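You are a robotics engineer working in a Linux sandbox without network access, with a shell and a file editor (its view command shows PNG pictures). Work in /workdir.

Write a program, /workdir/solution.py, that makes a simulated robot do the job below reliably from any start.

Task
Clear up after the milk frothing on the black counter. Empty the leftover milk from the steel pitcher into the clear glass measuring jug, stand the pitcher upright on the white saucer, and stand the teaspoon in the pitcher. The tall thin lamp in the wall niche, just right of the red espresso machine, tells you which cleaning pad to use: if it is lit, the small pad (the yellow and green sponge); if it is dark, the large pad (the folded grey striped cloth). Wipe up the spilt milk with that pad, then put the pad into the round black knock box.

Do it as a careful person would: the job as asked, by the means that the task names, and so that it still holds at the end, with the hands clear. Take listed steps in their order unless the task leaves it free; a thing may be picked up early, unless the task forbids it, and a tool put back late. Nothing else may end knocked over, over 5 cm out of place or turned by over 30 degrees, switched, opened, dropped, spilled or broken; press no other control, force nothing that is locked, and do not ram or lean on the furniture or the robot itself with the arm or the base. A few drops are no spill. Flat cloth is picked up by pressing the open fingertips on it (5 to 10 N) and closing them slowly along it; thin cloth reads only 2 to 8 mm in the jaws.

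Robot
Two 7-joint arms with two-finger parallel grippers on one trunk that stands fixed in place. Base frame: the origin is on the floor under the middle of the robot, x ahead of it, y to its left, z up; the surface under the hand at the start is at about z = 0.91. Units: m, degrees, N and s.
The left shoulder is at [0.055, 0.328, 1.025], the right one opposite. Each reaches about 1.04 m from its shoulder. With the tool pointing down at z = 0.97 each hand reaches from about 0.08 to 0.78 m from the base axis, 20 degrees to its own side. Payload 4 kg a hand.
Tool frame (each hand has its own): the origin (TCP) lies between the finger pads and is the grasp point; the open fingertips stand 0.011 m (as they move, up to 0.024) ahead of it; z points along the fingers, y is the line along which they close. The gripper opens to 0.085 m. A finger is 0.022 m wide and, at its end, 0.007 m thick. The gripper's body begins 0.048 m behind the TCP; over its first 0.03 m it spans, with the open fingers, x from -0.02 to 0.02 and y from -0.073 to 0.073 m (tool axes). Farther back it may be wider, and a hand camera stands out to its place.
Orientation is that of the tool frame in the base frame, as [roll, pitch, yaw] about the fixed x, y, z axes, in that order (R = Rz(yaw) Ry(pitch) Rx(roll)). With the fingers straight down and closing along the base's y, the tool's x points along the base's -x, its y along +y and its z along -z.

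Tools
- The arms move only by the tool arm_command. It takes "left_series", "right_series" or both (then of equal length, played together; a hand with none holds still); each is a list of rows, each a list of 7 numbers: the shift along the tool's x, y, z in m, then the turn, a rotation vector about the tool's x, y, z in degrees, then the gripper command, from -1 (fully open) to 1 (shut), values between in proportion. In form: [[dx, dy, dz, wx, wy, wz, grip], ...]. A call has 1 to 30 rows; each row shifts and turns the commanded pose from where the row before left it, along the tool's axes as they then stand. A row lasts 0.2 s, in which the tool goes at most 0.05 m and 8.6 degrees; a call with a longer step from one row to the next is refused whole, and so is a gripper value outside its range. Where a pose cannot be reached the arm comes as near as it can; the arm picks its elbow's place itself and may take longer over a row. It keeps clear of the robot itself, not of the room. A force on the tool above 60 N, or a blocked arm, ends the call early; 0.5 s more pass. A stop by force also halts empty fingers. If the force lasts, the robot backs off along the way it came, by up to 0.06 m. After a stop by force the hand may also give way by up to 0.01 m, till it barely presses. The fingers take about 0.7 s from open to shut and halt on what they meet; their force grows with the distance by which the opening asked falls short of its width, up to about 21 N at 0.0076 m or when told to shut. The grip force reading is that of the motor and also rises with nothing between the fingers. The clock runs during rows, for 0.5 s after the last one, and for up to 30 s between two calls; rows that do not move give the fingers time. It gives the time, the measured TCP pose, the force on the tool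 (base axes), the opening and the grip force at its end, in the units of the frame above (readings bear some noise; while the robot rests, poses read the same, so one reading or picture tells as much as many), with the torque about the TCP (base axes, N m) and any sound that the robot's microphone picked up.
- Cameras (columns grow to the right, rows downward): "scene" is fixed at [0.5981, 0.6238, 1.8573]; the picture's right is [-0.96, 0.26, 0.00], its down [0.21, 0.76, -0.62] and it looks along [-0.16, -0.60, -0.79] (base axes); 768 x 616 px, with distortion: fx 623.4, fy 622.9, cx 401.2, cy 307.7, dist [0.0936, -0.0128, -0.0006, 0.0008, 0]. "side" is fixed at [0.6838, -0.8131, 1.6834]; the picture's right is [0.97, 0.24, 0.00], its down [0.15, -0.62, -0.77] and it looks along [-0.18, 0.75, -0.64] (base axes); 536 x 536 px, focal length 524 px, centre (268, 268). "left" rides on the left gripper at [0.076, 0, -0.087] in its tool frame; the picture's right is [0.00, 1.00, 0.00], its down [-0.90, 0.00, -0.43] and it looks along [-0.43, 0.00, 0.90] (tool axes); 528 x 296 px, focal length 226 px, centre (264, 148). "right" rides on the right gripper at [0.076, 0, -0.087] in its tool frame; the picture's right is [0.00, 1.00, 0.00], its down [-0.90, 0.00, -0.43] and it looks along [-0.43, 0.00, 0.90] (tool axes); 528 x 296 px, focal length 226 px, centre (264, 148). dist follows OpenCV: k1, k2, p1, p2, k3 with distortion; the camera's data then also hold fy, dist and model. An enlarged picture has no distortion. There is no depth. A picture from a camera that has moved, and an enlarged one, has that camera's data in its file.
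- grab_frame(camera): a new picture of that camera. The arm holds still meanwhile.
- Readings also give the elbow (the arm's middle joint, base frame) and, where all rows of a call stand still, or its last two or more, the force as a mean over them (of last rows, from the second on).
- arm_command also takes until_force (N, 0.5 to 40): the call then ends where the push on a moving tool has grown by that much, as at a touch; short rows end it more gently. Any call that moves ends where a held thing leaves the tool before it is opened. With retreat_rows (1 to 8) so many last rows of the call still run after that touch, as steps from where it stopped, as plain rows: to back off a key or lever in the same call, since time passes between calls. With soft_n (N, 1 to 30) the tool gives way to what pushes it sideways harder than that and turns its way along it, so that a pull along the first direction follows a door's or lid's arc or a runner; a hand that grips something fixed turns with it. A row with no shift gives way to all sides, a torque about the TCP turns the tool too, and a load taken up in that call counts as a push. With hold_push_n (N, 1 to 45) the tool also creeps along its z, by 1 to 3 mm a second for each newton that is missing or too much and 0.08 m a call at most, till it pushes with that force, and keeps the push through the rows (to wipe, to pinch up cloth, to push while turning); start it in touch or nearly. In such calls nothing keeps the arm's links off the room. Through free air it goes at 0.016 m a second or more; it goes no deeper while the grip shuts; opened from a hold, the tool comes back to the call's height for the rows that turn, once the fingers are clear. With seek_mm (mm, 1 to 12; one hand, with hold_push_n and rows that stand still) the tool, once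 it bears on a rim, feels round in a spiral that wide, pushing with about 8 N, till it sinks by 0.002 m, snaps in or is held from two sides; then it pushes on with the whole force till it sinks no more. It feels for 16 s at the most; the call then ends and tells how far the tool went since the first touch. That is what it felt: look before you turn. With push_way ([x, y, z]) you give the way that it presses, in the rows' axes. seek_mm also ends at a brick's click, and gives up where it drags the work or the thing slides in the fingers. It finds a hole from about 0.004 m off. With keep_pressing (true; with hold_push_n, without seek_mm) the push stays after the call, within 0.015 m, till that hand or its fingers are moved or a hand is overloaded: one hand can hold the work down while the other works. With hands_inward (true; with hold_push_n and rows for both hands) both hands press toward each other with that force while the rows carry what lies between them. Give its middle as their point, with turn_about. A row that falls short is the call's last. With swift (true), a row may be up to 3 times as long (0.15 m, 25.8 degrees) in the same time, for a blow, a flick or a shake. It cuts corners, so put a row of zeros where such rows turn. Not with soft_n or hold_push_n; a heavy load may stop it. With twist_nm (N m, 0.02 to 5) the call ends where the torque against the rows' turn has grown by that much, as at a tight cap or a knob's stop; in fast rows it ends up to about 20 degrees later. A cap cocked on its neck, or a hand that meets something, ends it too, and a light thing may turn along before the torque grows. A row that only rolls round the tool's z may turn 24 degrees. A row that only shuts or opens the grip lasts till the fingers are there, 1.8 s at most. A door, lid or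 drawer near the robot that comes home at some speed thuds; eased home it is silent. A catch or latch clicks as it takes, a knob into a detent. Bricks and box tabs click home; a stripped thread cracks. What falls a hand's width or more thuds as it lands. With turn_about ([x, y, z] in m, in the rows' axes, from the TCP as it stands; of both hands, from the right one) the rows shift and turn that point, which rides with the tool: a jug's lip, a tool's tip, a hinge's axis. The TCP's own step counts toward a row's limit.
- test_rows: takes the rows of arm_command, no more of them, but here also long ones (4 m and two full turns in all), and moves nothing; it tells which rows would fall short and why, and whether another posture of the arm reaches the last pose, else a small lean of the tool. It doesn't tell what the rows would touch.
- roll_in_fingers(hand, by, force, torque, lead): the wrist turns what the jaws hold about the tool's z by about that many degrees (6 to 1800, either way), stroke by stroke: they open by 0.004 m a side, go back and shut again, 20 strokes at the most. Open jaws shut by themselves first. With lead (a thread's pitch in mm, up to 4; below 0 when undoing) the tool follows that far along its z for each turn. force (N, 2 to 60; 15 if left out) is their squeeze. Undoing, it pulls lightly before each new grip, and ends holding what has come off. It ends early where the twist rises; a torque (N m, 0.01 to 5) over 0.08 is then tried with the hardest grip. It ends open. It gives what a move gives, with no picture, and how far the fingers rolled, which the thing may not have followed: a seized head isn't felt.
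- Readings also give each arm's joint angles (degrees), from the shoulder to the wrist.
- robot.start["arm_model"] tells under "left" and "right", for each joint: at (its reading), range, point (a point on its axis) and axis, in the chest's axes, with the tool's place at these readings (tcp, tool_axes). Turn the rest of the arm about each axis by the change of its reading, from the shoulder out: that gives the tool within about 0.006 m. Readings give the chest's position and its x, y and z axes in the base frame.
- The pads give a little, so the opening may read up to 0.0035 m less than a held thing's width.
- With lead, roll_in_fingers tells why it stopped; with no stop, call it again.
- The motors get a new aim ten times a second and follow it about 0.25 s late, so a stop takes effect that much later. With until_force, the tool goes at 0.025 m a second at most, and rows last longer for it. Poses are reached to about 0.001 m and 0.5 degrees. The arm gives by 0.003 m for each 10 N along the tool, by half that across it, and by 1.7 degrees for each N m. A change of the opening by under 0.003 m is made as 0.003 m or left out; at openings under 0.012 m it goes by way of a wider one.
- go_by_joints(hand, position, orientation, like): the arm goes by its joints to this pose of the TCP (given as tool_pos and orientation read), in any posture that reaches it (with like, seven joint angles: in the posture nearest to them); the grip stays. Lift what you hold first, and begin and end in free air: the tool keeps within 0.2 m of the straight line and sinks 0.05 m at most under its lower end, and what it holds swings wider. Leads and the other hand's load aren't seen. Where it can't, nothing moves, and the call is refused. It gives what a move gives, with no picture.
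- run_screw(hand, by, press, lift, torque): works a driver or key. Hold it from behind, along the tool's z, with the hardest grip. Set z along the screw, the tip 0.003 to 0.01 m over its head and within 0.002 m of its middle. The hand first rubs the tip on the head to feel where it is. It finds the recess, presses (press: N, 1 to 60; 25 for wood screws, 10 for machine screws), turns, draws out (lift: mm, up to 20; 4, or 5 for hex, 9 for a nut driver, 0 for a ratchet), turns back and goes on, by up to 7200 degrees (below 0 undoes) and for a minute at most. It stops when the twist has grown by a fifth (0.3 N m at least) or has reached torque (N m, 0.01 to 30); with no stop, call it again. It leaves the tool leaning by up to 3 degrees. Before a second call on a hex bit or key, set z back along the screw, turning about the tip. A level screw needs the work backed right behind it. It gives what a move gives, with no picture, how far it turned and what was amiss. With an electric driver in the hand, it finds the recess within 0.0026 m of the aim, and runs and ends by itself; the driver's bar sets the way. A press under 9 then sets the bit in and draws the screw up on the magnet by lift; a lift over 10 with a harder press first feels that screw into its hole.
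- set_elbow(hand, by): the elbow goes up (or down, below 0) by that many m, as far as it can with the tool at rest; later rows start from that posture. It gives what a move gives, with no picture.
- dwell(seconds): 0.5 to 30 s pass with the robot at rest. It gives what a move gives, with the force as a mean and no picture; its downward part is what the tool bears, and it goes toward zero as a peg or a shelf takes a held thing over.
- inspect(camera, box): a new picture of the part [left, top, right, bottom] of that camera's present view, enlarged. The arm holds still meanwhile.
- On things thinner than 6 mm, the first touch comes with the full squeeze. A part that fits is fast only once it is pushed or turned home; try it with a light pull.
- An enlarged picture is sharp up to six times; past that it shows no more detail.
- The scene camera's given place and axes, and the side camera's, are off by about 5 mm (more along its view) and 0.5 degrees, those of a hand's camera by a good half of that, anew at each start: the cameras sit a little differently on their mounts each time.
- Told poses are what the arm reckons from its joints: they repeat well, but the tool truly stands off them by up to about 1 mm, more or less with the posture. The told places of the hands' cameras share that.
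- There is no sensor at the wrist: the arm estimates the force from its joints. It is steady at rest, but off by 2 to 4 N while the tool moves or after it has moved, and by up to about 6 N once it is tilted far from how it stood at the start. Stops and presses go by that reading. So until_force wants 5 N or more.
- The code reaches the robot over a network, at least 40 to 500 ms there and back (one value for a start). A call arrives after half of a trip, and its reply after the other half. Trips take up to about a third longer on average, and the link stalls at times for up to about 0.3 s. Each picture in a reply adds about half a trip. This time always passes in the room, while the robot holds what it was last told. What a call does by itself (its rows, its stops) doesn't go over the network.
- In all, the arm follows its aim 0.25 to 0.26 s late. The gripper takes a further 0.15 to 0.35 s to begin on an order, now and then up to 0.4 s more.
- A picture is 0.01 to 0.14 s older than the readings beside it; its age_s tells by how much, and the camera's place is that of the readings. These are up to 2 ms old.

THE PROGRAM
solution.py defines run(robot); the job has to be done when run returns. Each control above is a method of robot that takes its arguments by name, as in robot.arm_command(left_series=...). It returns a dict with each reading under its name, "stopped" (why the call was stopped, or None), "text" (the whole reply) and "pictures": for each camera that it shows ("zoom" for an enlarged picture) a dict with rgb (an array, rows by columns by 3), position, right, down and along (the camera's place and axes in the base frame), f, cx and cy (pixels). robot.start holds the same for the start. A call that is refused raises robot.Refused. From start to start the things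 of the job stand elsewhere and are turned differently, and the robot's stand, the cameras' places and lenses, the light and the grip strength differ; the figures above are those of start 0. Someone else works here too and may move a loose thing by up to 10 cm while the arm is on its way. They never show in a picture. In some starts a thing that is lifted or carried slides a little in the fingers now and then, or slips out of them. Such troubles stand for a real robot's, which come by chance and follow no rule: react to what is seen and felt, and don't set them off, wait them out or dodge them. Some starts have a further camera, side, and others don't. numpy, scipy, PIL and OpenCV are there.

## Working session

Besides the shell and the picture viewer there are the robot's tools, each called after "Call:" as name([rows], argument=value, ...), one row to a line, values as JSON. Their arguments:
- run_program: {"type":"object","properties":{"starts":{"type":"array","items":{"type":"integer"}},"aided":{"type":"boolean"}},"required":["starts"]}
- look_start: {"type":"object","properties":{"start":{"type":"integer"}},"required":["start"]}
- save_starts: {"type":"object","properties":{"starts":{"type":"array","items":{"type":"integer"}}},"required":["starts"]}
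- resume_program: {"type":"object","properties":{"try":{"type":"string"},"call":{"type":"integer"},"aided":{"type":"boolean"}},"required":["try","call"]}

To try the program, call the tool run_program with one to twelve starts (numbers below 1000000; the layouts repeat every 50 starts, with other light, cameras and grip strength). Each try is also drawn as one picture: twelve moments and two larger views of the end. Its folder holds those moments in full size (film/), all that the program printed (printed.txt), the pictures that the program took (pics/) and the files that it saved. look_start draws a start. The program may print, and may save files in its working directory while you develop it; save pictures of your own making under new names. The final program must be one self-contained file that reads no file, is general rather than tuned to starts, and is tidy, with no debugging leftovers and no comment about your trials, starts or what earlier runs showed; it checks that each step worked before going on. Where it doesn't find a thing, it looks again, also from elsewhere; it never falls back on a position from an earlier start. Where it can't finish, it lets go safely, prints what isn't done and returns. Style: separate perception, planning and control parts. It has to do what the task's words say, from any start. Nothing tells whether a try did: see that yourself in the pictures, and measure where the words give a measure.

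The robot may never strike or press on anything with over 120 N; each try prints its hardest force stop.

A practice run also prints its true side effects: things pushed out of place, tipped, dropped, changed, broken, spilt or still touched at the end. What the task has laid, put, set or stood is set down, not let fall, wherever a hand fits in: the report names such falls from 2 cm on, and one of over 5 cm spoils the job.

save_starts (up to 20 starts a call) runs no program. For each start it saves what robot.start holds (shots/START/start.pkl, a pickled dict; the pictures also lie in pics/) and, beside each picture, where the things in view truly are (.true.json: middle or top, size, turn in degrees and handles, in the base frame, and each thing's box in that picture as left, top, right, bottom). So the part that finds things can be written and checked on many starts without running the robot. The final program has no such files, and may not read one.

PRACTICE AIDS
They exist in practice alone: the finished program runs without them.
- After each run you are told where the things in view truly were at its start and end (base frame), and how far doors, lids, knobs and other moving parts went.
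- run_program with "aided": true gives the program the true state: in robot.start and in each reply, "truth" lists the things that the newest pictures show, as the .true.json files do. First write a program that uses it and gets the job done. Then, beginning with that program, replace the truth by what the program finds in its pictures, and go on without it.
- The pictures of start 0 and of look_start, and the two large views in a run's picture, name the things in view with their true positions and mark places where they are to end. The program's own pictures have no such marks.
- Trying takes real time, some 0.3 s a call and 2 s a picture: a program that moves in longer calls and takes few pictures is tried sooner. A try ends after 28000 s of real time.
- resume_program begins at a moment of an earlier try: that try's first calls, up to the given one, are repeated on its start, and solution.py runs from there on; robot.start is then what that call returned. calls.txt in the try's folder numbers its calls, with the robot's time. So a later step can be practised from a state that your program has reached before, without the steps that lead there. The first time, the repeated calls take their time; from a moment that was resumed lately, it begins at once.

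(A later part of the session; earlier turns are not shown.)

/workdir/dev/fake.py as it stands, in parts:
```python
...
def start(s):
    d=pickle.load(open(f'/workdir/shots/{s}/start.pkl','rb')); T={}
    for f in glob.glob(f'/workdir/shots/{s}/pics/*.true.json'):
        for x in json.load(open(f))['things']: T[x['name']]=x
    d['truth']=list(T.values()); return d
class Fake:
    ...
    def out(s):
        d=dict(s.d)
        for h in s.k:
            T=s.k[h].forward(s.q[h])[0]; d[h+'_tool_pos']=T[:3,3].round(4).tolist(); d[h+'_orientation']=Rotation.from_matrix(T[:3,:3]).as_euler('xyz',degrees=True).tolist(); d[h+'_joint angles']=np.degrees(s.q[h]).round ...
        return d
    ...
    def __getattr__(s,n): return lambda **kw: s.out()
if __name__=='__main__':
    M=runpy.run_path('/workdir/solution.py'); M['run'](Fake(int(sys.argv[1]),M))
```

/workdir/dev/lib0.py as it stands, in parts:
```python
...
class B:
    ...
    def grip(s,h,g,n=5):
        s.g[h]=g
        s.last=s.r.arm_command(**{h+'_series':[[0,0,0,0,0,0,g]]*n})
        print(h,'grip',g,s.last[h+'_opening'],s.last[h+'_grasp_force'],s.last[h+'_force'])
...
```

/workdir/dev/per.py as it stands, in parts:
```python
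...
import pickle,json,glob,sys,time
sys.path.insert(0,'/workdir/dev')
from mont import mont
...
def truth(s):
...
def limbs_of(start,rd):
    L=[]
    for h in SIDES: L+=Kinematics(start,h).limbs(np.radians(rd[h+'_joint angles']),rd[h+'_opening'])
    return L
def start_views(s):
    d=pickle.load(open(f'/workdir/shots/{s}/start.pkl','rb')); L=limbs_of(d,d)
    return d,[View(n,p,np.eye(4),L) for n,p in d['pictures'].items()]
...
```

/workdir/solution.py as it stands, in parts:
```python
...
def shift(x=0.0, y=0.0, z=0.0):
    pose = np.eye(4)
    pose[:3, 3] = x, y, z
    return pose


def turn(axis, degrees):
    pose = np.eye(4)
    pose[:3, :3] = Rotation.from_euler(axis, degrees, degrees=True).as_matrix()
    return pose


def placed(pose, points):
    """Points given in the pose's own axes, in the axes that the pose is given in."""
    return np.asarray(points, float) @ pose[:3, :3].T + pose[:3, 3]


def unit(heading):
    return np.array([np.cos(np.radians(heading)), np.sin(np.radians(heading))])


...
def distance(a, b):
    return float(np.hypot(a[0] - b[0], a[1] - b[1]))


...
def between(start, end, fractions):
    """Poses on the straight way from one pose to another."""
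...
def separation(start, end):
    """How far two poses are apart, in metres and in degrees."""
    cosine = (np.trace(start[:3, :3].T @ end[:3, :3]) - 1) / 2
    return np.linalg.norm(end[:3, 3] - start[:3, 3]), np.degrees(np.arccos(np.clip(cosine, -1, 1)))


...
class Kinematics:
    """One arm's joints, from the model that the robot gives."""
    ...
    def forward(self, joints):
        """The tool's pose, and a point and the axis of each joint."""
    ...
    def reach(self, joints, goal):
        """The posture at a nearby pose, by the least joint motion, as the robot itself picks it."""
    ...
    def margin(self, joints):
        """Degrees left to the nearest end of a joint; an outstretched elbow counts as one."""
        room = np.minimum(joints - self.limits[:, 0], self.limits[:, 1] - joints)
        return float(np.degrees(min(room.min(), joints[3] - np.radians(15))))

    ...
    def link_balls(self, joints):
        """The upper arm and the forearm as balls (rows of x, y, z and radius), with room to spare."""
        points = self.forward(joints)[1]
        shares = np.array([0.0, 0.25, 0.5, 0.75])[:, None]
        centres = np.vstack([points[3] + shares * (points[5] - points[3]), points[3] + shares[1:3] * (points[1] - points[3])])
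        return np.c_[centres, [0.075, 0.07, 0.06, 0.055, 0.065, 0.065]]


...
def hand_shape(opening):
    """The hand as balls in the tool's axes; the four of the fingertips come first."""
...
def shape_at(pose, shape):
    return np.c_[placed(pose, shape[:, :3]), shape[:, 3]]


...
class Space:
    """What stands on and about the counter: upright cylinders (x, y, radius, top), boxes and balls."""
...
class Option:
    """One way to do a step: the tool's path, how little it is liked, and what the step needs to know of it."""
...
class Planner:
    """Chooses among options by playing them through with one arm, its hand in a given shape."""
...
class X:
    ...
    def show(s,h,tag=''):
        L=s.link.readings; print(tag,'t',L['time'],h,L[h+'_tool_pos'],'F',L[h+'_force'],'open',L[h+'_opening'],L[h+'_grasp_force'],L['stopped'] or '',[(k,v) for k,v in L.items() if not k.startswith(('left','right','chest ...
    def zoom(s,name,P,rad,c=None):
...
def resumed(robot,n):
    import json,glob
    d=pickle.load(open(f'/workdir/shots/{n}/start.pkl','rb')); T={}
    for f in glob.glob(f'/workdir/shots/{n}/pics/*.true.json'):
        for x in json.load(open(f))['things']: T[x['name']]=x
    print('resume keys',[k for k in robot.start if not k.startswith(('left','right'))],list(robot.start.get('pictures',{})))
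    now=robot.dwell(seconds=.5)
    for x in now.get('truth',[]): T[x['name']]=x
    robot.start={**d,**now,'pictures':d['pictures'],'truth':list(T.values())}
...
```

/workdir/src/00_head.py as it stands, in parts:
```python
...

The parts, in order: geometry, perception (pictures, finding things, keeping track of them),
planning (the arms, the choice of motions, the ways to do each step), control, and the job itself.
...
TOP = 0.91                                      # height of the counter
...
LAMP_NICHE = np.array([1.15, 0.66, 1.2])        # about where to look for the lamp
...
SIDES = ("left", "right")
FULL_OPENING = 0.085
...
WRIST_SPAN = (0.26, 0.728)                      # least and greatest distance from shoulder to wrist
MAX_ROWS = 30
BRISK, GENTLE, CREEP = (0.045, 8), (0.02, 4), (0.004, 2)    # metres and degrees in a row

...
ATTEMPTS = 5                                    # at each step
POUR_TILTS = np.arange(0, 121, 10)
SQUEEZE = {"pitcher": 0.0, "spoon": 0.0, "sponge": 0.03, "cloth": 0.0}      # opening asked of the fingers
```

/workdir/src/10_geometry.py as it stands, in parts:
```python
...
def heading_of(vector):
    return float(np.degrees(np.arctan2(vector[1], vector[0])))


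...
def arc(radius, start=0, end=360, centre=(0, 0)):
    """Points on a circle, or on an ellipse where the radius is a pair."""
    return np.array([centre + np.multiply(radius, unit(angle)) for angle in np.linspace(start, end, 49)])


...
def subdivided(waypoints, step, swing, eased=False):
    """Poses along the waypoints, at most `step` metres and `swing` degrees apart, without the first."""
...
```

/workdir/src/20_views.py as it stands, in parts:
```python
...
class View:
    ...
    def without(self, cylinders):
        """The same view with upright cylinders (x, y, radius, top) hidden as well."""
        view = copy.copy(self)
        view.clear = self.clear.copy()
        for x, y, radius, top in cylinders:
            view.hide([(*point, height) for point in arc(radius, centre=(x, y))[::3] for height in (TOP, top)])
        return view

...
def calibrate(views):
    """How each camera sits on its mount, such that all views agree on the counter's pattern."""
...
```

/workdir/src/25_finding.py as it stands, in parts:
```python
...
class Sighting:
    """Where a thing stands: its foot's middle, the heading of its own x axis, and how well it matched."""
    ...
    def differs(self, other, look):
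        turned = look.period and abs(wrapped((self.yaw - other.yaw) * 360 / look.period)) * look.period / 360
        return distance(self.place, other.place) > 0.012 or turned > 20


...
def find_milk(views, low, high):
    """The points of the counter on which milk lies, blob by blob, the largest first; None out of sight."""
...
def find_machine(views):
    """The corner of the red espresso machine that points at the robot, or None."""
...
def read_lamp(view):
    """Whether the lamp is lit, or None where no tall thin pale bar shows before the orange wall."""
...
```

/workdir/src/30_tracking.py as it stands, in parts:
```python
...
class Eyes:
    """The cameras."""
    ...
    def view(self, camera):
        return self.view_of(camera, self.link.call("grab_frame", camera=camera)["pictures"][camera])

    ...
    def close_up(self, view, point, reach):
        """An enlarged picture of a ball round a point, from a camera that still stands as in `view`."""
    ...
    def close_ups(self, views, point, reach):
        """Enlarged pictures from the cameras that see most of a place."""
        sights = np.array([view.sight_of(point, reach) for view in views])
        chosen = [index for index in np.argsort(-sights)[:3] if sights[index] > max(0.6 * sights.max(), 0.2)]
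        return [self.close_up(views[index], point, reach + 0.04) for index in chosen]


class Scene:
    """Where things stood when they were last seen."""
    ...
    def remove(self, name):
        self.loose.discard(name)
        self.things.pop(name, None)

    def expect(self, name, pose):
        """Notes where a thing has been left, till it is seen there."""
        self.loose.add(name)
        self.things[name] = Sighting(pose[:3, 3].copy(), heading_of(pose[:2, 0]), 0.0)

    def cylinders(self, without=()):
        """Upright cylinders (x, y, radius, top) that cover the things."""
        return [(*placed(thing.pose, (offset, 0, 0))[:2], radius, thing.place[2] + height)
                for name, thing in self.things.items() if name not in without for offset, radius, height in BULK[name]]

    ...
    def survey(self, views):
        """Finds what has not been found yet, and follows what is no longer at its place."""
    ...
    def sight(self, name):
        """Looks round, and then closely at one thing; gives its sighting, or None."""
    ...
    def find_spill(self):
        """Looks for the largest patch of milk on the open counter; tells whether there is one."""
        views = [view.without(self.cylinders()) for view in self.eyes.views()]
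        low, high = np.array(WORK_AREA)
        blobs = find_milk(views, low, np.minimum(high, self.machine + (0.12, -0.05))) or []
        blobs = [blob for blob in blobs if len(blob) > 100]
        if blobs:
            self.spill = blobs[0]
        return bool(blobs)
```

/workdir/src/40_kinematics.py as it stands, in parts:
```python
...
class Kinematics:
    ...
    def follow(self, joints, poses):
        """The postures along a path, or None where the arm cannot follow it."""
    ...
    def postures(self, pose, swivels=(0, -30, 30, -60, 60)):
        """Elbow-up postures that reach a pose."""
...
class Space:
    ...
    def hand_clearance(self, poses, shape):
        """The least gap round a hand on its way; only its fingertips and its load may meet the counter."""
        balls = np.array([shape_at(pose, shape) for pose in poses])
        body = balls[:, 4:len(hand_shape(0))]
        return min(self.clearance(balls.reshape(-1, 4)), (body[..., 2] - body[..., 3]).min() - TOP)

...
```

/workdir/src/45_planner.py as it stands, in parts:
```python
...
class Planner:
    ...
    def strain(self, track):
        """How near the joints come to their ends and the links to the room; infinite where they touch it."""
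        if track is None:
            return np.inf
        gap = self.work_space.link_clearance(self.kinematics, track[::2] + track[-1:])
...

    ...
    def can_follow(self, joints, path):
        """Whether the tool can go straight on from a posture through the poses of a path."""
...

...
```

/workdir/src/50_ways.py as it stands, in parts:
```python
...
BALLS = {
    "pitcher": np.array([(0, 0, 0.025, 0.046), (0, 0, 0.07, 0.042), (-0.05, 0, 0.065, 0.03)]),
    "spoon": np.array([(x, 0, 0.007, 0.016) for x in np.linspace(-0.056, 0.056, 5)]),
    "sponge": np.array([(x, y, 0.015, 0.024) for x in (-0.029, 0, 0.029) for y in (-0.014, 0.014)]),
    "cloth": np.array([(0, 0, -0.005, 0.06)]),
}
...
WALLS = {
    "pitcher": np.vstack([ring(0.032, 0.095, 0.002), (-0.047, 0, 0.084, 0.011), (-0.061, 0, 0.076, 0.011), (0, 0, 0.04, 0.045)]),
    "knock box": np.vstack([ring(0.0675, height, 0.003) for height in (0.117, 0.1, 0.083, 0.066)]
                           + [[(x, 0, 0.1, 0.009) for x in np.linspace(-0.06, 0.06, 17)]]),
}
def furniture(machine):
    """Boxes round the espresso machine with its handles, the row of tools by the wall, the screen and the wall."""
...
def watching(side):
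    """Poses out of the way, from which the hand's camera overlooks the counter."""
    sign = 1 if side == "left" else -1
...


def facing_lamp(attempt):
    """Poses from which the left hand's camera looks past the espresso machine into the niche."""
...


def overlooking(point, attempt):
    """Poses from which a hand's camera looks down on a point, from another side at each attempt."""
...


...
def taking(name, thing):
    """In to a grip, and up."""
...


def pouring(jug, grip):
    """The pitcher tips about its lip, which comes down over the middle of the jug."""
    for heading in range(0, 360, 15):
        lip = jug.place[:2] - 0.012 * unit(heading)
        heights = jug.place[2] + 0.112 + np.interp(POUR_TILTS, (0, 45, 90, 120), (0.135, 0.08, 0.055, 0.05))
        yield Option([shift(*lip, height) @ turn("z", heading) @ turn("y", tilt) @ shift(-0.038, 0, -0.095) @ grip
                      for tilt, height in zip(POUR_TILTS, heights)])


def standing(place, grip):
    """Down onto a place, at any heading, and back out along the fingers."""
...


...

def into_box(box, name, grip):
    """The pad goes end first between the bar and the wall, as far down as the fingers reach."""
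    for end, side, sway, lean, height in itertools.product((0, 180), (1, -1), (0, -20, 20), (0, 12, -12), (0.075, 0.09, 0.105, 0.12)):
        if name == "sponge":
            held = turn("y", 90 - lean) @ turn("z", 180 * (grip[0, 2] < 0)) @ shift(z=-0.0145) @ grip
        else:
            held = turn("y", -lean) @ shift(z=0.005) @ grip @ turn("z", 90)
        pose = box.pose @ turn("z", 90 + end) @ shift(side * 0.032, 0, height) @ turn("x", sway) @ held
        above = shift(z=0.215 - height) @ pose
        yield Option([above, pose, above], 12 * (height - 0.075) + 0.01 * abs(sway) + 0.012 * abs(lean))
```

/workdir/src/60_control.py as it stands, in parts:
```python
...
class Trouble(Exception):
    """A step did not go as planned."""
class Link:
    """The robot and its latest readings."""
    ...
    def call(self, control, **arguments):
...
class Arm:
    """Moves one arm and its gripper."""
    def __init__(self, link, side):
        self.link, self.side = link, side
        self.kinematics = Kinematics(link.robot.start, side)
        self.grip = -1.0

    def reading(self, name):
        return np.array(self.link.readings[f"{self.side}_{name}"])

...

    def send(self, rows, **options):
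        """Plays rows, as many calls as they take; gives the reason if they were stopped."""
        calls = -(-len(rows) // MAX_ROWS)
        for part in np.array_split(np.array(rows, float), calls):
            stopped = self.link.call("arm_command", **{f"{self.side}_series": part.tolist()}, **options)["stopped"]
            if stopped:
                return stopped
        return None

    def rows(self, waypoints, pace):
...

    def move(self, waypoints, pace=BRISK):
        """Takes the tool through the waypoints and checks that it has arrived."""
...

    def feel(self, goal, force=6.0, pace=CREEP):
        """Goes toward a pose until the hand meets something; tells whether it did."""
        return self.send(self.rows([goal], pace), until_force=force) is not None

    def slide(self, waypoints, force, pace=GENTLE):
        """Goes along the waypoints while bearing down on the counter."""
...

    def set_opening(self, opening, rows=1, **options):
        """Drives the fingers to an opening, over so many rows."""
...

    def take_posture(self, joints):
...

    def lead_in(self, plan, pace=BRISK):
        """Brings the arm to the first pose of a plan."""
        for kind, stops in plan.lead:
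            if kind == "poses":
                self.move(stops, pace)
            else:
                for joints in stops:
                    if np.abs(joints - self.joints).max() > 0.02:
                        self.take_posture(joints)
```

```bash
cd /workdir; python3 - <<'EOF'
p='/workdir/src/50_ways.py'; s=open(p).read()
i=s.index('def into_box')
s=s[:i]+'''def into_box(box, grip):
    """The pad goes far end first between the bar and the wall, as far down as the fingers reach."""
    held = turn("y", 90) @ turn("z", 180 * (grip[0, 2] < 0)) @ shift(z=-0.0145) @ grip
    for end, side, sway, lean, depth in itertools.product((0, 180), (1, -1), (0, -12, 12), (0, 12, 24), (0.045, 0.03, 0.015, 0)):
        gap = box.pose @ turn("z", 90 + end) @ shift(side * 0.032, 0, 0.105) @ turn("y", side * lean)
        above, inside = (gap @ shift(z=height) @ turn("x", sway) @ held for height in (0.11, -depth))
        yield Option([above, inside, above], 15 * (0.045 - depth) + 0.015 * abs(sway) + 0.008 * lean)


@dataclass
class Load:
    """What a hand holds, and the tool's pose in that thing's axes."""
    name: str
    grip: np.ndarray

    @property
    def balls(self):
        return shape_at(np.linalg.inv(self.grip), BALLS[self.name])


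@dataclass
class Errand:
    """A move at a thing: its ways for a place and a grip, and the fingers' widest opening on them.

    The hand and its load keep clear of the target, or they "touch" it, or reach "into" it.
    """
    target: str
    ways: object
    opening: float
    contact: str = None


POUR = Errand("jug", pouring, FULL_OPENING)
ONTO_SAUCER = Errand("saucer", lambda saucer, grip: standing(saucer.place + (0, 0, SAUCER_WELL), grip), FULL_OPENING, "touch")
INTO_PITCHER = Errand("pitcher", into_pitcher, 0.025, "into")
WIPE = Errand("spill", wiping, 0.03, "touch")
INTO_BOX = Errand("knock box", into_box, 0.07, "into")


class Foresight:
    """Plans errands among the things as they were last seen."""

    def __init__(self, scene, arms):
        self.scene, self.arms = scene, arms

    def space(self, arm, without=(), walls=np.zeros((0, 4))):
        other = next(other for other in self.arms if other is not arm)
        limbs = np.vstack([other.kinematics.link_balls(other.joints), shape_at(other.pose, hand_shape(FULL_OPENING))])
        return Space(TRUNK + self.scene.cylinders(without), furniture(self.scene.machine), np.vstack([limbs + (0, 0, 0, 0.03), walls]))

    def planner(self, arm, load, errand=None):
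        hand = hand_shape(errand.opening if errand else FULL_OPENING)
        shape = np.vstack([hand, load.balls]) if load else hand
        upright = load.grip[2, :3] if load and load.name == "pitcher" else None
        carried = [load.name] if load else []
        space = self.space(arm, carried)
        if errand is None or errand.contact is None:
            return Planner(arm.kinematics, shape, space, shape, space, upright)
        if errand.contact == "touch":
            return Planner(arm.kinematics, shape, space, shape, self.space(arm, carried + [errand.target]), upright)
        walls = shape_at(self.scene.things[errand.target].pose, WALLS[errand.target])
        return Planner(arm.kinematics, shape, space, hand, self.space(arm, carried + [errand.target], walls), upright)

    def plans(self, arm, joints, load, errand):
        place = self.scene.spill if errand is WIPE else self.scene.things[errand.target]
        return self.planner(arm, load, errand).plans(joints, errand.ways(place, load and load.grip))

    def cost_after(self, arm, joints, load, errands):
        """The cost of doing errands one after another; infinite where one of them cannot be done."""
        cost = 0.0
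        for errand in errands:
            plan = next(self.plans(arm, joints, load, errand), None)
            if plan is None:
                return np.inf
            cost, joints = cost + plan.cost, plan.end
        return cost

    def grasp(self, errand, sequel):
        """The arm and the plan for taking a thing such that the errands of `sequel` can follow, or None."""
        thing, found = self.scene.things[errand.target], []
        for arm in sorted(self.arms, key=lambda arm: distance(arm.kinematics.shoulder, thing.place)):
            tried = {}
            for plan in self.plans(arm, arm.joints, None, errand):
                costs = tried.setdefault(id(plan.option), [])
                if len(costs) < 2 and not np.isfinite(costs).any():
                    costs.append(plan.cost + self.cost_after(arm, plan.end, Load(errand.target, plan.option.detail), sequel))
                    found += [(costs[-1], arm, plan)] if np.isfinite(costs[-1]) else []
                if len(found) >= 3 or len(tried) > 12:
                    break
            if found:
                return min(found, key=lambda entry: entry[0])[1:]
        return None


'''
s=s.replace('''        yield Option([shift(*lip, height) @ turn("z", heading) @ turn("y", tilt) @ shift(-0.038, 0, -0.095) @ grip
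                      for tilt, height in zip(POUR_TILTS, heights)])''','''        poses = [shift(*lip, height) @ turn("z", heading) @ turn("y", tilt) @ shift(-0.038, 0, -0.095) @ grip
                 for tilt, height in zip(POUR_TILTS, heights)]
        yield Option(poses + poses[-2::-1])''')
open(p,'w').write(s)

p='/workdir/src/00_head.py'; s=open(p).read()
s=s.replace('''MAX_ROWS = 30
''','''TRUNK = [(-0.05, 0, 0.055, 2.0), (0.055, 0.328, 0.06, 1.08), (0.055, -0.328, 0.06, 1.08)]   # x, y, radius, top
MAX_ROWS = 30
''').replace('''POUR_TILTS''','''SAUCER_WELL = 0.01                              # how high the saucer holds the pitcher
POUR_TILTS''')
s+='''HELD = {"pitcher": (0.068, 0.0835), "spoon": (0.002, 0.014), "sponge": (0.012, 0.05), "cloth": (0.0015, 0.03)}
''' if False else ''
s=s.rstrip('\n')+'''
HELD = {"pitcher": (0.068, 0.0835), "spoon": (0.002, 0.014), "sponge": (0.012, 0.05), "cloth": (0.0015, 0.03)}


'''
open(p,'w').write(s)

p='/workdir/src/30_tracking.py'; s=open(p).read()
s=s.replace('''        return [(*placed(thing.pose, (offset, 0, 0))[:2], radius, thing.place[2] + height)
                for name, thing in self.things.items() if name not in without for offset, radius, height in BULK[name]]''','''        cylinders = [(*placed(thing.pose, (offset, 0, 0))[:2], radius, thing.place[2] + height)
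                     for name, thing in self.things.items() if name not in without for offset, radius, height in BULK[name]]
        if len(self.spill) and "spill" not in without:
            middle, radius = cv2.minEnclosingCircle(self.spill.astype(np.float32))
            cylinders.append((*middle, radius, TOP + 0.003))
        return cylinders''').replace('view.without(self.cylinders()) for','view.without(self.cylinders(["spill"])) for')
open(p,'w').write(s)

p='/workdir/src/60_control.py'; s=open(p).read()
s=s.replace('''        self.grip = -1.0
''','''        self.grip = -1.0
        self.load = None
        self.trail = []                         # the poses by which the hand has gone in among the things
''')
s=s.replace('''    def send(self''','''    def limbs(self):
        """Chains of balls that cover the arm and its load in a picture."""
        load = [shape_at(self.pose, self.load.balls)] if self.load else []
        return self.kinematics.limbs(self.joints, self.opening) + load

    def send(self''')
i=s.index('    def lead_in')
s=s[:i]+'''    def lead_in(self, plan):
        """Brings the arm to the first pose of a plan."""
        for joints in plan.route:
            if np.abs(joints - self.joints).max() > 0.02:
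                self.take_posture(joints)

    def back_out(self):
        """Returns along the trail."""
        trail, self.trail = self.trail, []
        if trail:
            nearest = np.argmin([np.dot(separation(self.pose, pose), (1, 0.002)) for pose in trail])
            self.move(trail[max(nearest - 1, 0)::-1], GENTLE)


'''
open(p,'w').write(s)
EOF
cat > src/70_job.py <<'EOF'
class Worker:
    """Both arms and the cameras: takes things, brings them somewhere and puts them down."""

    def __init__(self, robot):
        self.link = Link(robot)
        self.left, self.right = self.arms = [Arm(self.link, side) for side in SIDES]
        self.eyes = Eyes(self.link, self.arms)
        self.scene = Scene(self.eyes)
        self.foresight = Foresight(self.scene, self.arms)

    def holder(self, name):
        return next((arm for arm in self.arms if arm.load and arm.load.name == name), None)

    def go(self, arm, options):
        """Takes an arm through free air to the best of some poses; tells whether there was a way."""
        if np.dot(separation(arm.pose, options[0].path[0]), (1, 0.002)) < 0.02:
            return True
        plan = self.foresight.planner(arm, arm.load).plan(arm.joints, options)
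        if plan:
            arm.lead_in(plan)
        return plan is not None

    def stand_by(self, arm):
        if not self.go(arm, watching(arm.side)):
            raise Trouble(f"the {arm.side} arm has no free way back")

    def locate(self, name, idle):
        """Sights a thing; where that fails, looks again from elsewhere with the idle arms."""
        thing = self.scene.sight(name)
        for attempt in range(4 if idle else 0):
            if thing:
                break
            known = self.scene.things.get(name)
            point = known.place if known and attempt < 2 else np.array([0.55, (0.25, -0.3)[attempt % 2], TOP])
            arm = min(idle, key=lambda arm: distance(arm.kinematics.shoulder, point))
            if self.go(arm, overlooking(point, attempt)):
                thing = self.scene.sight(name)
                self.stand_by(arm)
        if thing is None:
            raise Trouble(f"the {name} is not to be seen")
        return thing

    def approach(self, errand, choose):
        """Leads a hand to the start of an errand, and on after the target if that has been moved.

        `choose` gives the arm and its plan. Gives the arm and the path, fitted to a last look at the target.
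        """
        for _ in range(4):
            before, chosen = self.scene.things[errand.target], choose()
            if chosen is None:
                raise Trouble(f"no arm has a way to the {errand.target}")
            arm, plan = chosen
            idle = [other for other in self.arms if other is not arm]
            self.stand_by(*idle)
            arm.lead_in(plan)
            after = self.locate(errand.target, idle)
            if not after.differs(before, LOOKS[errand.target]):
                path = [after.pose @ np.linalg.inv(before.pose) @ pose for pose in plan.option.path]
                if self.foresight.planner(arm, arm.load, errand).can_follow(arm.joints, path):
                    return arm, path
        raise Trouble(f"the hand does not get to the {errand.target}")

    def bring(self, arm, errand):
        """Carries the load to the start of an errand; gives the path from there on."""
        def choose():
            plan = next(self.foresight.plans(arm, arm.joints, arm.load, errand), None)
            return plan and (arm, plan)

        path = self.approach(errand, choose)[1]
        self.check_hold(arm)
        return path

    def take(self, name, sequel):
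        """Picks a thing up, by a grip with which the errands of `sequel` can be done; gives the arm."""
        arm = self.holder(name)
        if arm:
            return arm
        for needed in [name] + [errand.target for errand in sequel if errand is not WIPE]:
            if needed not in self.scene.things:
                self.locate(needed, self.arms)
        errand = Errand(name, lambda thing, _: taking(name, thing), FULL_OPENING, "touch")
        arm, (standoff, pose, lifted) = self.approach(errand, lambda: self.foresight.grasp(errand, sequel))
        arm.trail = [standoff, pose]
        arm.move([standoff], GENTLE)
        self.close_on(arm, name, pose)
        arm.load = Load(name, np.linalg.inv(self.scene.things[name].pose) @ arm.pose)
        self.check_hold(arm)
        self.scene.remove(name)
        arm.trail = [lifted, pose]
        arm.move([lifted], GENTLE)
        arm.trail = []
        self.check_hold(arm)
        return arm

    @staticmethod
    def close_on(arm, name, pose):
        if name == "spoon":
            arm.set_opening(0.03)
            arm.move([shift(z=0.007) @ pose], GENTLE)
            if not arm.feel(shift(z=-0.012) @ pose):
                raise Trouble("the fingers did not meet the counter")
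            arm.move([shift(z=0.002) @ arm.pose], CREEP)
            arm.set_opening(SQUEEZE[name], rows=3)
        elif name == "cloth":
            arm.move([shift(z=0.012) @ pose], GENTLE)
            if not arm.feel(shift(z=-0.02) @ pose):
                raise Trouble("the fingers did not meet the cloth")
            arm.set_opening(SQUEEZE[name], rows=15, hold_push_n=7)
        else:
            arm.move([pose], GENTLE)
            arm.set_opening(SQUEEZE[name], rows=3)

    def still_holds(self, arm):
        low, high = HELD[arm.load.name]
        return low < arm.opening < high

    def check_hold(self, arm):
        if not self.still_holds(arm):
            raise Trouble(f"the {arm.load.name} is not in the fingers")

    def release(self, arm, opening, way_out):
        """Opens the fingers and draws them off; gives the pose in which the thing was left."""
        pose = arm.pose @ np.linalg.inv(arm.load.grip)
        arm.set_opening(opening, rows=3)
        arm.load, arm.trail = None, [way_out, arm.pose]
        arm.back_out()
        arm.set_opening(FULL_OPENING)
        return pose

    def put_down(self, arm, path):
        """Lowers the load till it stands, and lets go."""
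        above, near, away = path
        name, arm.trail = arm.load.name, [above, near]
        arm.move([above, shift(z=0.008) @ near], GENTLE)
        if not arm.feel(shift(z=-0.03) @ near, pace=(0.003, 2)):
            raise Trouble(f"the {name} did not come to stand")
        self.check_hold(arm)
        self.scene.expect(name, self.release(arm, FULL_OPENING, arm.pose @ np.linalg.inv(near) @ away))

    def put_aside(self, arm):
        """Sets the load down on a free part of the counter."""
        raise Trouble("no free place")

    def recover(self):
        """Gets the hands clear after a step has gone wrong, and looks where everything is."""
        for arm in self.arms:
            if arm.load and not self.still_holds(arm):
                self.scene.loose.add(arm.load.name)
                arm.load = None
            if arm.load is None and arm.grip > -1:
                arm.set_opening(FULL_OPENING)
            arm.back_out()
            if arm.load is None:
                self.stand_by(arm)
        self.scene.survey(self.eyes.views())


# ---------------------------------------------------------------- the job

class Job:
    """The steps in their order. Each can be taken up again after it has gone wrong."""

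    def __init__(self, robot):
        self.worker = Worker(robot)
        self.eyes, self.scene = self.worker.eyes, self.worker.scene
        self.pad = None

    def look_round(self):
        """Reads the lamp, sets the cameras right and finds the things."""
        worker, lit, views = self.worker, None, list(self.eyes.first)
        for attempt in range(3):
            if (lit is None or self.scene.machine is None) and worker.go(worker.left, facing_lamp(attempt)):
                views.append(self.eyes.view("left"))
                lit = read_lamp(self.eyes.close_up(views[-1], LAMP_NICHE, 0.22))
                self.scene.machine = find_machine(views[-1:])
        if lit is None or self.scene.machine is None:
            raise Trouble("the lamp beside the espresso machine is not to be seen")
        self.pad = "sponge" if lit else "cloth"
        for arm in worker.arms:
            worker.stand_by(arm)
        overview = self.eyes.views()
        self.eyes.mounts = calibrate(views + overview)
        self.scene.survey(overview)
        self.scene.find_spill()

    def empty_pitcher(self):
        arm = self.worker.take("pitcher", [POUR, ONTO_SAUCER])
        path = self.worker.bring(arm, POUR)
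        arm.trail = path[:len(POUR_TILTS)]
        arm.move(arm.trail[:4], GENTLE)
        arm.move(arm.trail[4:], (0.01, 2))
        self.worker.link.call("dwell", seconds=2.0)
        arm.back_out()
        self.worker.check_hold(arm)

    def stand_pitcher(self):
        worker = self.worker
        arm = worker.take("pitcher", [ONTO_SAUCER])
        worker.put_down(arm, worker.bring(arm, ONTO_SAUCER))
        saucer = self.scene.things["saucer"]
        self.scene.loose.discard("saucer")
        if distance(worker.locate("pitcher", worker.arms).place, saucer.place) > 0.015:
            raise Trouble("the pitcher does not stand in the middle of the saucer")

    def stand_spoon(self):
        worker = self.worker
        arm = worker.take("spoon", [INTO_PITCHER])
        above, inside, away = worker.bring(arm, INTO_PITCHER)
        arm.trail = [above, inside]
        arm.move([above, between(above, inside, [0.15])[0]], GENTLE)
        arm.feel(inside)
        worker.check_hold(arm)
        worker.release(arm, INTO_PITCHER.opening, arm.pose @ np.linalg.inv(inside) @ away)
        worker.stand_by(arm)
        self.scene.sight("pitcher")

    def wipe_up(self):
        worker = self.worker
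        if not self.scene.find_spill():
            raise Trouble("the spilt milk is not to be seen")
        arm = worker.take(self.pad, [WIPE, INTO_BOX])
        plan = next(worker.foresight.plans(arm, arm.joints, arm.load, WIPE), None)
        if plan is None:
            raise Trouble("the pad does not reach the milk")
        arm.lead_in(plan)
        above, down, *strokes, lifted = plan.option.path
        arm.trail = [above, down]
        arm.move([above, shift(z=0.012) @ down], GENTLE)
        if not arm.feel(shift(z=-0.015) @ down):
            raise Trouble("the pad did not meet the counter")
        sag = shift(z=arm.pose[2, 3] - down[2, 3])
        arm.slide([sag @ pose for pose in strokes], 6)
        arm.trail = [lifted, down]
        arm.back_out()
        worker.check_hold(arm)
        views = self.eyes.views()
        self.eyes.close_ups(views, np.r_[self.scene.spill.mean(0), TOP], 0.06)

    def bin_pad(self):
        worker = self.worker
        arm = worker.take(self.pad, [INTO_BOX])
        above, inside, _ = worker.bring(arm, INTO_BOX)
        arm.trail = [above, inside]
        arm.move([above, between(above, inside, [0.2])[0]], GENTLE)
        arm.feel(inside)
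        worker.check_hold(arm)
        worker.release(arm, INTO_BOX.opening, above)
        worker.stand_by(arm)
        self.scene.sight("knock box")

    def attempt(self, step):
        """Tries a step till it has worked; gives the last trouble where it has not."""
        for attempt in range(ATTEMPTS):
            try:
                if attempt:
                    self.worker.recover()
                return step()
            except Trouble as trouble:
                print(f"{step.__name__}: {trouble}")
                last = trouble
        return last

    def run(self):
        steps = {"read the lamp": self.look_round,
                 "empty the pitcher into the jug": self.empty_pitcher,
                 "stand the pitcher on the saucer": self.stand_pitcher,
                 "stand the teaspoon in the pitcher": self.stand_spoon,
                 "wipe up the spilt milk": self.wipe_up,
                 "put the pad into the knock box": self.bin_pad}
        for index, step in enumerate(steps.values()):
            if self.attempt(step):
                print("Not done:", "; ".join(list(steps)[index:]))
                return
        print("All done.")


def run(robot):
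    Job(robot).run()
EOF
cat > dev/build.sh <<'EOF'
#!/bin/bash
# dev/build.sh [extra dev files...] : concatenates the sources into solution.py
cd /workdir; cat src/*.py "$@" > solution.py; python3 -m py_compile solution.py && rm -rf __pycache__; wc -l solution.py
EOF
chmod +x dev/build.sh
for f in src/*.py; do python3 - "$f" <<'EOF'
import sys
p=sys.argv[1]; s=open(p).read().rstrip('\n')+('\n' if '70_' in p else '\n\n\n'); open(p,'w').write(s)
EOF
done
dev/build.sh
cat > dev/dry.py <<'EOF'
"""kinematic dry run with true places instead of pictures: python3 dev/dry.py STARTS [seed]"""
import sys,time,pickle,json,glob,traceback
sys.path.insert(0,'/workdir/dev')
import os; os.environ['OMP_NUM_THREADS']=os.environ['OPENBLAS_NUM_THREADS']='1'
exec(open('/workdir/dev/per.py').read())
for f in sorted(glob.glob('/workdir/src/[5-9]*.py')): exec(compile(open(f).read(),f,'exec'))
class Fake:
    class Refused(Exception): pass
    def __init__(s,n):
        s.start=pickle.load(open(f'/workdir/shots/{n}/start.pkl','rb')); s.k={h:Kinematics(s.start,h) for h in SIDES}
        s.q={h:np.radians(s.start[h+'_joint angles']) for h in s.k}; s.d={k:v for k,v in s.start.items() if k!='pictures'}; s.t=0; s.rng=np.random.default_rng(n); s.width=.078
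    def out(s,stopped=None):
        d=dict(s.d); d['stopped']=stopped
        for h in s.k:
            T=s.k[h].forward(s.q[h])[0]; d[h+'_tool_pos']=T[:3,3].round(4).tolist(); d[h+'_orientation']=Rotation.from_matrix(T[:3,:3]).as_euler('xyz',degrees=True).tolist(); d[h+'_joint angles']=np.degrees(s.q[h]).round(1).tolist()
        return d
    def arm_command(s,**kw):
        for h in s.k:
            T=s.k[h].forward(s.q[h])[0]; rows=kw.get(h+'_series',[])
            if 'until_force' in kw and len(rows)<20: rows=rows[:len(rows)//2+1]
            for r in rows:
                assert np.linalg.norm(r[:3])<=.05 and np.linalg.norm(r[3:6])<=8.6,r
                D=np.eye(4); D[:3,3]=r[:3]; D[:3,:3]=Rotation.from_rotvec(r[3:6],degrees=True).as_matrix(); T=T@D
                q=s.k[h].reach(s.q[h],T); assert q is not None and s.k[h].margin(q)>-1,('reach',np.degrees(s.q[h]))
                s.q[h]=q; s.t+=.2; s.d[h+'_opening']=max((1-r[6])/2*.085,s.width)
        s.t+=.7
        return s.out('touch' if 'until_force' in kw and len(rows)<20 else None)
    def go_by_joints(s,hand,like,position,orientation):
        q=np.radians(like); T=s.k[hand].forward(q)[0]; q2=s.k[hand].reach(q+np.radians(2)*s.rng.normal(size=7),T)
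        s.t+=1+np.degrees(np.abs(q-s.q[hand]).max())/20; s.q[hand]=q if q2 is None else q2; return s.out()
    def __getattr__(s,n): return lambda **kw: s.out()
SHIFT={1:(.05,.05),4:(.1,.1),5:(.1,.1),13:(.05,.1)}
def layout(n,seed=0):
    T={k:np.array(v) for k,v in truth(n).items()}
    if 'cloth' not in T:
        mp='/workdir/dev/stands.json'; T['cloth']=np.r_[json.load(open(mp))[str(n)],0]
    spill=T['cloth'][:2]+(.02,-.365); machine=T['cloth'][:2]+(.247,.19)
    if seed:
        rng=np.random.default_rng(seed*100+n); R={'pitcher':.07,'jug':.085,'saucer':.061,'spoon':.07,'sponge':.056,'knock box':.07,'cloth':.07}
        for k in T:
            if k!='cloth': T[k][2]=rng.uniform(-180,180)
        k=rng.choice([k for k in T if k!='cloth'])
        for _ in range(100):
            p=T[k][:2]+rng.uniform(.04,.1)*unit(rng.uniform(0,360))
            if all(distance(p,T[o])>R[k]+R[o]+.01 for o in T if o!=k) and distance(p,spill)>R[k]+.04 and machine[0]-.39+R[k]<p[0]<machine[0]+.16-R[k] and p[1]<machine[1]-.06-R[k]: T[k][:2]=p; break
    return T,spill,machine
def dry(n,seed=0,pad='sponge',verbose=False):
    T,spill,machine=layout(n,seed); robot=Fake(n); job=Job(robot); sc=job.scene; w=job.worker; log=[]
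    job.eyes.views=lambda:[]; job.eyes.close_ups=lambda *a:[]
    sc.survey=lambda v:None; sc.sight=lambda name: sc.things.get(name)
    def fs(): sc.spill=spill+np.vstack([arc((.035,.025))]); return True
    sc.find_spill=fs
    def look_round():
        assert w.go(w.left,facing_lamp(0)); sc.machine=machine
        for a in w.arms: w.stand_by(a)
        for k,v in T.items(): sc.things[k]=Sighting(np.r_[v[:2],TOP],v[2],1.)
        fs(); job.pad=pad
    job.look_round=look_round
    co=w.close_on
    def close_on(arm,name,pose):
        robot.width={'pitcher':.078,'spoon':.007,'sponge':.032,'cloth':.01}[name]; co(arm,name,pose)
    w.close_on=close_on
    if 'patch' in globals(): patch(job,robot)
    for a in w.arms:
        def li(plan,a=a,f=a.lead_in):
            if len(plan.option.path)>1: log.append('%s%.1f/%d'%(a.side[0],plan.cost,len(plan.route))+('[%.1f]'%plan.option.cost if plan.option.cost>.05 else ''))
            if verbose: print(a.side,plan.cost,[np.degrees(q).round() for q in plan.route])
            f(plan)
        a.lead_in=li
    t=time.time(); print(n,seed,end=': ')
    try: job.run()
    except Exception: traceback.print_exc()
    print('    cpu %.0f sim %.0f'%(time.time()-t,robot.t),*log,flush=True)
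if __name__=='__main__':
    ATTEMPTS=int(os.environ.get('ATT',1))
    for n in eval(sys.argv[1]): dry(n,int(sys.argv[2]) if len(sys.argv)>2 else 0,os.environ.get('PAD','sponge'),os.environ.get('V'))
EOF
python3 - <<'EOF'
exec(open('/workdir/dev/per.py').read())
# stand shift for layouts where the cloth is out of view: from the spill
out={}
for s in range(40):
    T=truth(s); d,V=start_views(s)
    b=find_milk([v.without([(*T[k][:2],.08,TOP+.02) for k in('saucer',)]) for v in V],(.3,-.1),(.6,.25)); c=b[0].mean(0)
    est=np.round((c-(.40,.02))/.05)*.05+(.381,.381)
    out[s]=est.round(3).tolist(); print(s,len(b[0]),c.round(3),est.round(3),np.round(T['cloth'][:2],3) if 'cloth' in T else '')
json.dump(out,open('/workdir/dev/stands.json','w'))
EOF
```

```text
1516 solution.py
0 703 [0.499 0.119] [0.481 0.481] [0.481 0.481]
1 621 [0.445 0.07 ] [0.431 0.431] 
2 672 [0.401 0.069] [0.381 0.431] [0.381 0.431]
3 712 [0.447 0.07 ] [0.431 0.431] [0.431 0.431]
4 610 [0.496 0.067] [0.481 0.431] 
5 677 [0.497 0.12 ] [0.481 0.481] 
6 564 [0.447 0.069] [0.431 0.431] [0.431 0.431]
7 625 [0.503 0.071] [0.481 0.431] [0.481 0.431]
8 630 [0.397 0.021] [0.381 0.381] [0.381 0.381]
9 678 [0.451 0.071] [0.431 0.431] [0.431 0.431]
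10 676 [0.452 0.016] [0.431 0.381] [0.431 0.381]
11 688 [0.45  0.021] [0.431 0.381] [0.431 0.381]
12 602 [0.454 0.066] [0.431 0.431] [0.431 0.431]
13 603 [0.449 0.124] [0.431 0.481] 
14 741 [0.497 0.072] [0.481 0.431] 
15 722 [0.453 0.069] [0.431 0.431] [0.431 0.431]
16 695 [0.4   0.068] [0.381 0.431] [0.381 0.431]
17 718 [0.397 0.072] [0.381 0.431] [0.381 0.431]
18 718 [0.452 0.015] [0.431 0.381] [0.431 0.381]
19 577 [0.444 0.073] [0.431 0.431] [0.431 0.431]
20 685 [0.45 0.02] [0.431 0.381] [0.431 0.381]
21 691 [0.448 0.075] [0.431 0.431] [0.431 0.431]
22 648 [0.448 0.024] [0.431 0.381] [0.431 0.381]
23 692 [0.447 0.07 ] [0.431 0.431] 
24 656 [0.451 0.07 ] [0.431 0.431] [0.431 0.431]
25 588 [0.449 0.07 ] [0.431 0.431] 
26 645 [0.448 0.022] [0.431 0.381] [0.431 0.381]
27 624 [0.502 0.121] [0.481 0.481] 
28 619 [0.451 0.118] [0.431 0.481] 
29 699 [0.451 0.121] [0.431 0.481] 
30 653 [0.399 0.024] [0.381 0.381] [0.381 0.381]
31 686 [0.4   0.018] [0.381 0.381] [0.381 0.381]
32 705 [0.449 0.071] [0.431 0.431] [0.431 0.431]
33 686 [0.4   0.068] [0.381 0.431] 
34 673 [0.45  0.121] [0.431 0.481] 
35 719 [0.497 0.02 ] [0.481 0.381] 
36 625 [0.448 0.067] [0.431 0.431] [0.431 0.431]
37 650 [0.5   0.068] [0.481 0.431] 
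38 551 [0.446 0.018] [0.431 0.381] [0.431 0.381]
39 640 [0.4   0.114] [0.381 0.481] 
```

```bash
cd /workdir
(timeout 550 python3 dev/dry.py "range(0,8)" > /tmp/a.txt 2>&1 &) ; timeout 550 python3 dev/dry.py "range(8,16)" > /tmp/b.txt 2>&1; sleep 5; cat /tmp/a.txt /tmp/b.txt | cut -c1-200
```

```text
0 0: All done.
    cpu 5 sim 193 r1.2/1[0.8] r0.4/1 r0.6/2 r0.5/2 r0.7/2 l0.8/1[0.2] l0.3/1 l1.6/3[0.7]
1 0: All done.
    cpu 6 sim 166 r1.6/1[0.8] r0.5/1 r0.5/2 r0.3/2 r0.6/2 l0.9/1[0.4] l0.3/1 l1.0/2[0.7]
2 0: All done.
    cpu 7 sim 179 r0.7/1[0.1] r0.6/2 r0.5/1 r0.7/4 r0.7/2 l1.1/1[0.4] l0.2/1 l0.9/2[0.7]
3 0: All done.
    cpu 7 sim 181 r0.8/3 r0.5/1 r0.4/2 r0.7/3 r0.7/2 l1.3/2[0.6] l0.5/2 l1.4/2[0.8]
4 0: All done.
    cpu 5 sim 173 r0.8/2[0.1] r0.5/1 r0.4/2 r0.7/4 r0.7/2 l0.9/1[0.2] l0.4/1 l1.5/2[0.9]
8 0: empty_pitcher: no arm has a way to the pitcher
Not done: empty the pitcher into the jug; stand the pitcher on the saucer; stand the teaspoon in the pitcher; wipe up the spilt milk; put the pad into the knock box
    cpu 0 sim 17
9 0: empty_pitcher: no arm has a way to the pitcher
Not done: empty the pitcher into the jug; stand the pitcher on the saucer; stand the teaspoon in the pitcher; wipe up the spilt milk; put the pad into the knock box
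    cpu 0 sim 19
10 0: stand_spoon: no arm has a way to the spoon
Not done: stand the teaspoon in the pitcher; wipe up the spilt milk; put the pad into the knock box
    cpu 3 sim 82 r0.8/2 r0.6/2 r0.5/2
11 0: All done.
    cpu 6 sim 172 r0.5/2 r0.4/1 r0.4/2 r0.7/3[0.2] r0.4/2 l1.1/2[0.2] l0.6/2 l1.0/2[0.7]
12 0: All done.
    cpu 10 sim 189 r0.7/2 r1.0/2 r0.3/2 r0.7/4 r0.8/2 l0.6/1 l0.3/1 l1.6/2[0.7]
13 0: All done.
    cpu 5 sim 166 r0.8/1[0.1] r0.5/2 r0.5/2 r0.5/2[0.2] r0.6/2 l0.6/1[0.2] l0.2/1 l1.5/2[0.7]
14 0: stand_spoon: no arm has a way to the spoon
Not done: stand the teaspoon in the pitcher; wipe up the spilt milk; put the pad into the knock box
    cpu 1 sim 76 r0.5/1 r0.6/2 r0.6/2
15 0: All done.
    cpu 5 sim 179 r1.3/1[0.8] r0.7/2 r0.5/2 r0.4/2 r0.7/2 l0.9/1[0.4] l0.5/2 l1.2/2[0.7]
```

```bash
cd /workdir; cat /tmp/a.txt | tail -7| cut -c1-200; cat > /tmp/t8.py <<'EOF'
exec(open('/workdir/dev/dry.py').read().split("if __name__")[0])
def setup(n,seed=0):
    T,spill,machine=layout(n,seed); robot=Fake(n); job=Job(robot); sc=job.scene; w=job.worker; sc.machine=machine
    for a in w.arms: w.stand_by(a)
    for k,v in T.items(): sc.things[k]=Sighting(np.r_[v[:2],TOP],v[2],1.)
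    sc.spill=spill+arc((.035,.025)); return job,sc,w,T
def why(w,arm,errand,load=None):
    sc=w.scene; P=w.foresight.planner(arm,load,errand)
    for o in errand.ways(sc.things[errand.target],load and load.grip):
        wr=np.array([placed(p,arm.kinematics.wrist) for p in o.path]); sp=np.linalg.norm(wr-arm.kinematics.shoulder,axis=1)
        poses=o.path[:1]+subdivided(o.path,.025,8)
        po=arm.kinematics.postures(poses[0]); tr=[arm.kinematics.follow(p,poses) for p in po]
        print(arm.side,'hd %.0f dsc %.0f'%(heading_of(o.path[1][:2,2]),-np.degrees(np.arcsin(o.path[1][2,2]))),'span',sp.round(2),'gap %.3f %.3f'%(P.work_space.hand_clearance(poses,P.work_shape),P.space.hand_clearance(poses[:1],P.shape)),len(po),[round(P.strain(t),1) if t else None for t in tr])
if __name__=='__main__':
  for n,name in ((8,'pitcher'),(9,'pitcher'),(10,'spoon'),(14,'spoon')):
    job,sc,w,T=setup(n); print(n,{k:v.round(2).tolist() for k,v in T.items()})
    why(w,w.right,Errand(name,lambda t,_:taking(name,t),.085,'touch'))
EOF
python3 /tmp/t8.py | cut -c1-250
```

```text
    cpu 6 sim 166 r1.6/1[0.8] r0.5/1 r0.5/2 r0.3/2 r0.6/2 l0.9/1[0.4] l0.3/1 l1.0/2[0.7]
2 0: All done.
    cpu 7 sim 179 r0.7/1[0.1] r0.6/2 r0.5/1 r0.7/4 r0.7/2 l1.1/1[0.4] l0.2/1 l0.9/2[0.7]
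3 0: All done.
    cpu 7 sim 181 r0.8/3 r0.5/1 r0.4/2 r0.7/3 r0.7/2 l1.3/2[0.6] l0.5/2 l1.4/2[0.8]
4 0: All done.
    cpu 5 sim 173 r0.8/2[0.1] r0.5/1 r0.4/2 r0.7/4 r0.7/2 l0.9/1[0.2] l0.4/1 l1.5/2[0.9]
8 {'pitcher': [0.38, -0.49, -111.0], 'jug': [0.65, -0.23, -167.0], 'saucer': [0.66, -0.43, 148.0], 'spoon': [0.48, -0.13, -129.0], 'knock box': [0.65, 0.38, -80.0], 'sponge': [0.56, 0.05, -146.84], 'cloth': [0.38, 0.38, 103.66]}
right hd -21 dsc 20 span [0.09 0.09 0.2 ] gap -0.051 -0.035 0 []
right hd -21 dsc 30 span [0.15 0.14 0.26] gap 0.005 0.021 0 []
right hd -21 dsc 38 span [0.2  0.18 0.3 ] gap 0.050 0.034 0 []
right hd -33 dsc 20 span [0.09 0.09 0.21] gap -0.049 -0.035 0 []
right hd -33 dsc 30 span [0.15 0.14 0.26] gap 0.006 0.022 0 []
right hd -33 dsc 38 span [0.2  0.18 0.3 ] gap 0.051 0.034 0 []
right hd -9 dsc 20 span [0.14 0.13 0.23] gap -0.004 0.003 0 []
right hd -9 dsc 30 span [0.18 0.16 0.27] gap 0.030 0.037 0 []
right hd -9 dsc 38 span [0.22 0.2  0.31] gap 0.067 0.034 0 []
right hd 159 dsc 20 span [0.74 0.66 0.68] gap 0.042 0.042 0 []
right hd 159 dsc 30 span [0.72 0.64 0.68] gap 0.060 0.037 0 []
right hd 159 dsc 38 span [0.7  0.62 0.67] gap 0.052 0.034 0 []
right hd 147 dsc 20 span [0.74 0.66 0.68] gap 0.042 0.042 0 []
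right hd 147 dsc 30 span [0.72 0.64 0.67] gap 0.062 0.037 0 []
right hd 147 dsc 38 span [0.7  0.62 0.67] gap 0.073 0.034 0 []
right hd 171 dsc 20 span [0.73 0.65 0.67] gap 0.041 0.042 0 []
right hd 171 dsc 30 span [0.71 0.63 0.67] gap 0.052 0.037 0 []
right hd 171 dsc 38 span [0.69 0.62 0.66] gap 0.041 0.034 0 []
9 {'pitcher': [0.43, -0.3, 93.0], 'jug': [0.64, -0.01, 65.0], 'saucer': [0.68, -0.36, 16.0], 'spoon': [0.33, -0.09, 53.0], 'knock box': [0.65, 0.19, 198.0], 'sponge': [0.5, 0.32, 92.54], 'cloth': [0.43, 0.43, 103.66]}
right hd -177 dsc 20 span [0.75 0.67 0.7 ] gap 0.042 0.042 0 []
right hd -177 dsc 30 span [0.73 0.65 0.69] gap 0.050 0.037 0 []
right hd -177 dsc 38 span [0.71 0.64 0.68] gap 0.038 0.034 0 []
right hd 171 dsc 20 span [0.75 0.67 0.69] gap 0.042 0.042 0 []
right hd 171 dsc 30 span [0.73 0.65 0.69] gap 0.052 0.037 0 []
right hd 171 dsc 38 span [0.71 0.63 0.68] gap 0.040 0.034 0 []
right hd -165 dsc 20 span [0.75 0.67 0.69] gap 0.042 0.042 0 []
right hd -165 dsc 30 span [0.73 0.65 0.69] gap 0.055 0.037 0 []
right hd -165 dsc 38 span [0.71 0.63 0.68] gap 0.045 0.034 0 []
right hd 3 dsc 20 span [0.08 0.1  0.21] gap -0.046 -0.035 0 []
right hd 3 dsc 30 span [0.15 0.14 0.26] gap 0.009 0.024 0 []
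right hd 3 dsc 38 span [0.2  0.19 0.31] gap 0.055 0.034 0 []
right hd -9 dsc 20 span [0.12 0.13 0.22] gap -0.018 -0.014 0 []
right hd -9 dsc 30 span [0.17 0.16 0.27] gap 0.028 0.037 0 []
right hd -9 dsc 38 span [0.22 0.2  0.32] gap 0.068 0.034 0 []
right hd 15 dsc 20 span [0.1  0.11 0.22] gap -0.034 -0.028 0 []
right hd 15 dsc 30 span [0.16 0.15 0.27] gap 0.019 0.033 0 []
right hd 15 dsc 38 span [0.21 0.19 0.31] gap 0.062 0.034 0 []
10 {'pitcher': [0.54, -0.49, -176.0], 'jug': [0.65, -0.06, -2.0], 'saucer': [0.74, -0.46, 48.0], 'spoon': [0.62, -0.19, -156.0], 'knock box': [0.62, 0.2, 262.0], 'sponge': [0.33, 0.18, 161.16], 'cloth': [0.43, 0.38, 103.66]}
right hd -156 dsc 80 span [0.73 0.7  0.73] gap -0.020 -0.002 0 []
right hd -156 dsc 80 span [0.73 0.7  0.73] gap -0.020 -0.002 0 []
right hd -156 dsc 70 span [0.78 0.75 0.78] gap -0.028 -0.006 0 []
right hd -156 dsc 70 span [0.78 0.75 0.78] gap -0.028 -0.006 0 []
right hd -156 dsc 60 span [0.83 0.79 0.82] gap -0.033 -0.010 0 []
right hd -156 dsc 60 span [0.83 0.79 0.82] gap -0.033 -0.010 0 []
14 {'pitcher': [0.66, -0.13, -1.0], 'jug': [0.8, 0.02, -28.0], 'saucer': [0.59, -0.42, 72.0], 'spoon': [0.62, -0.22, -169.0], 'knock box': [0.78, 0.44, 50.0], 'sponge': [0.39, 0.1, 165.81], 'cloth': [0.48, 0.43, 0.0]}
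right hd -169 dsc 80 span [0.72 0.68 0.72] gap -0.026 -0.004 1 [None]
right hd -169 dsc 80 span [0.72 0.68 0.72] gap -0.026 -0.004 3 [None, None, None]
right hd -169 dsc 70 span [0.77 0.73 0.77] gap -0.033 -0.005 0 []
right hd -169 dsc 70 span [0.77 0.73 0.77] gap -0.033 -0.005 0 []
right hd -169 dsc 60 span [0.82 0.78 0.81] gap -0.037 -0.008 0 []
right hd -169 dsc 60 span [0.82 0.78 0.81] gap -0.037 -0.008 0 []
```

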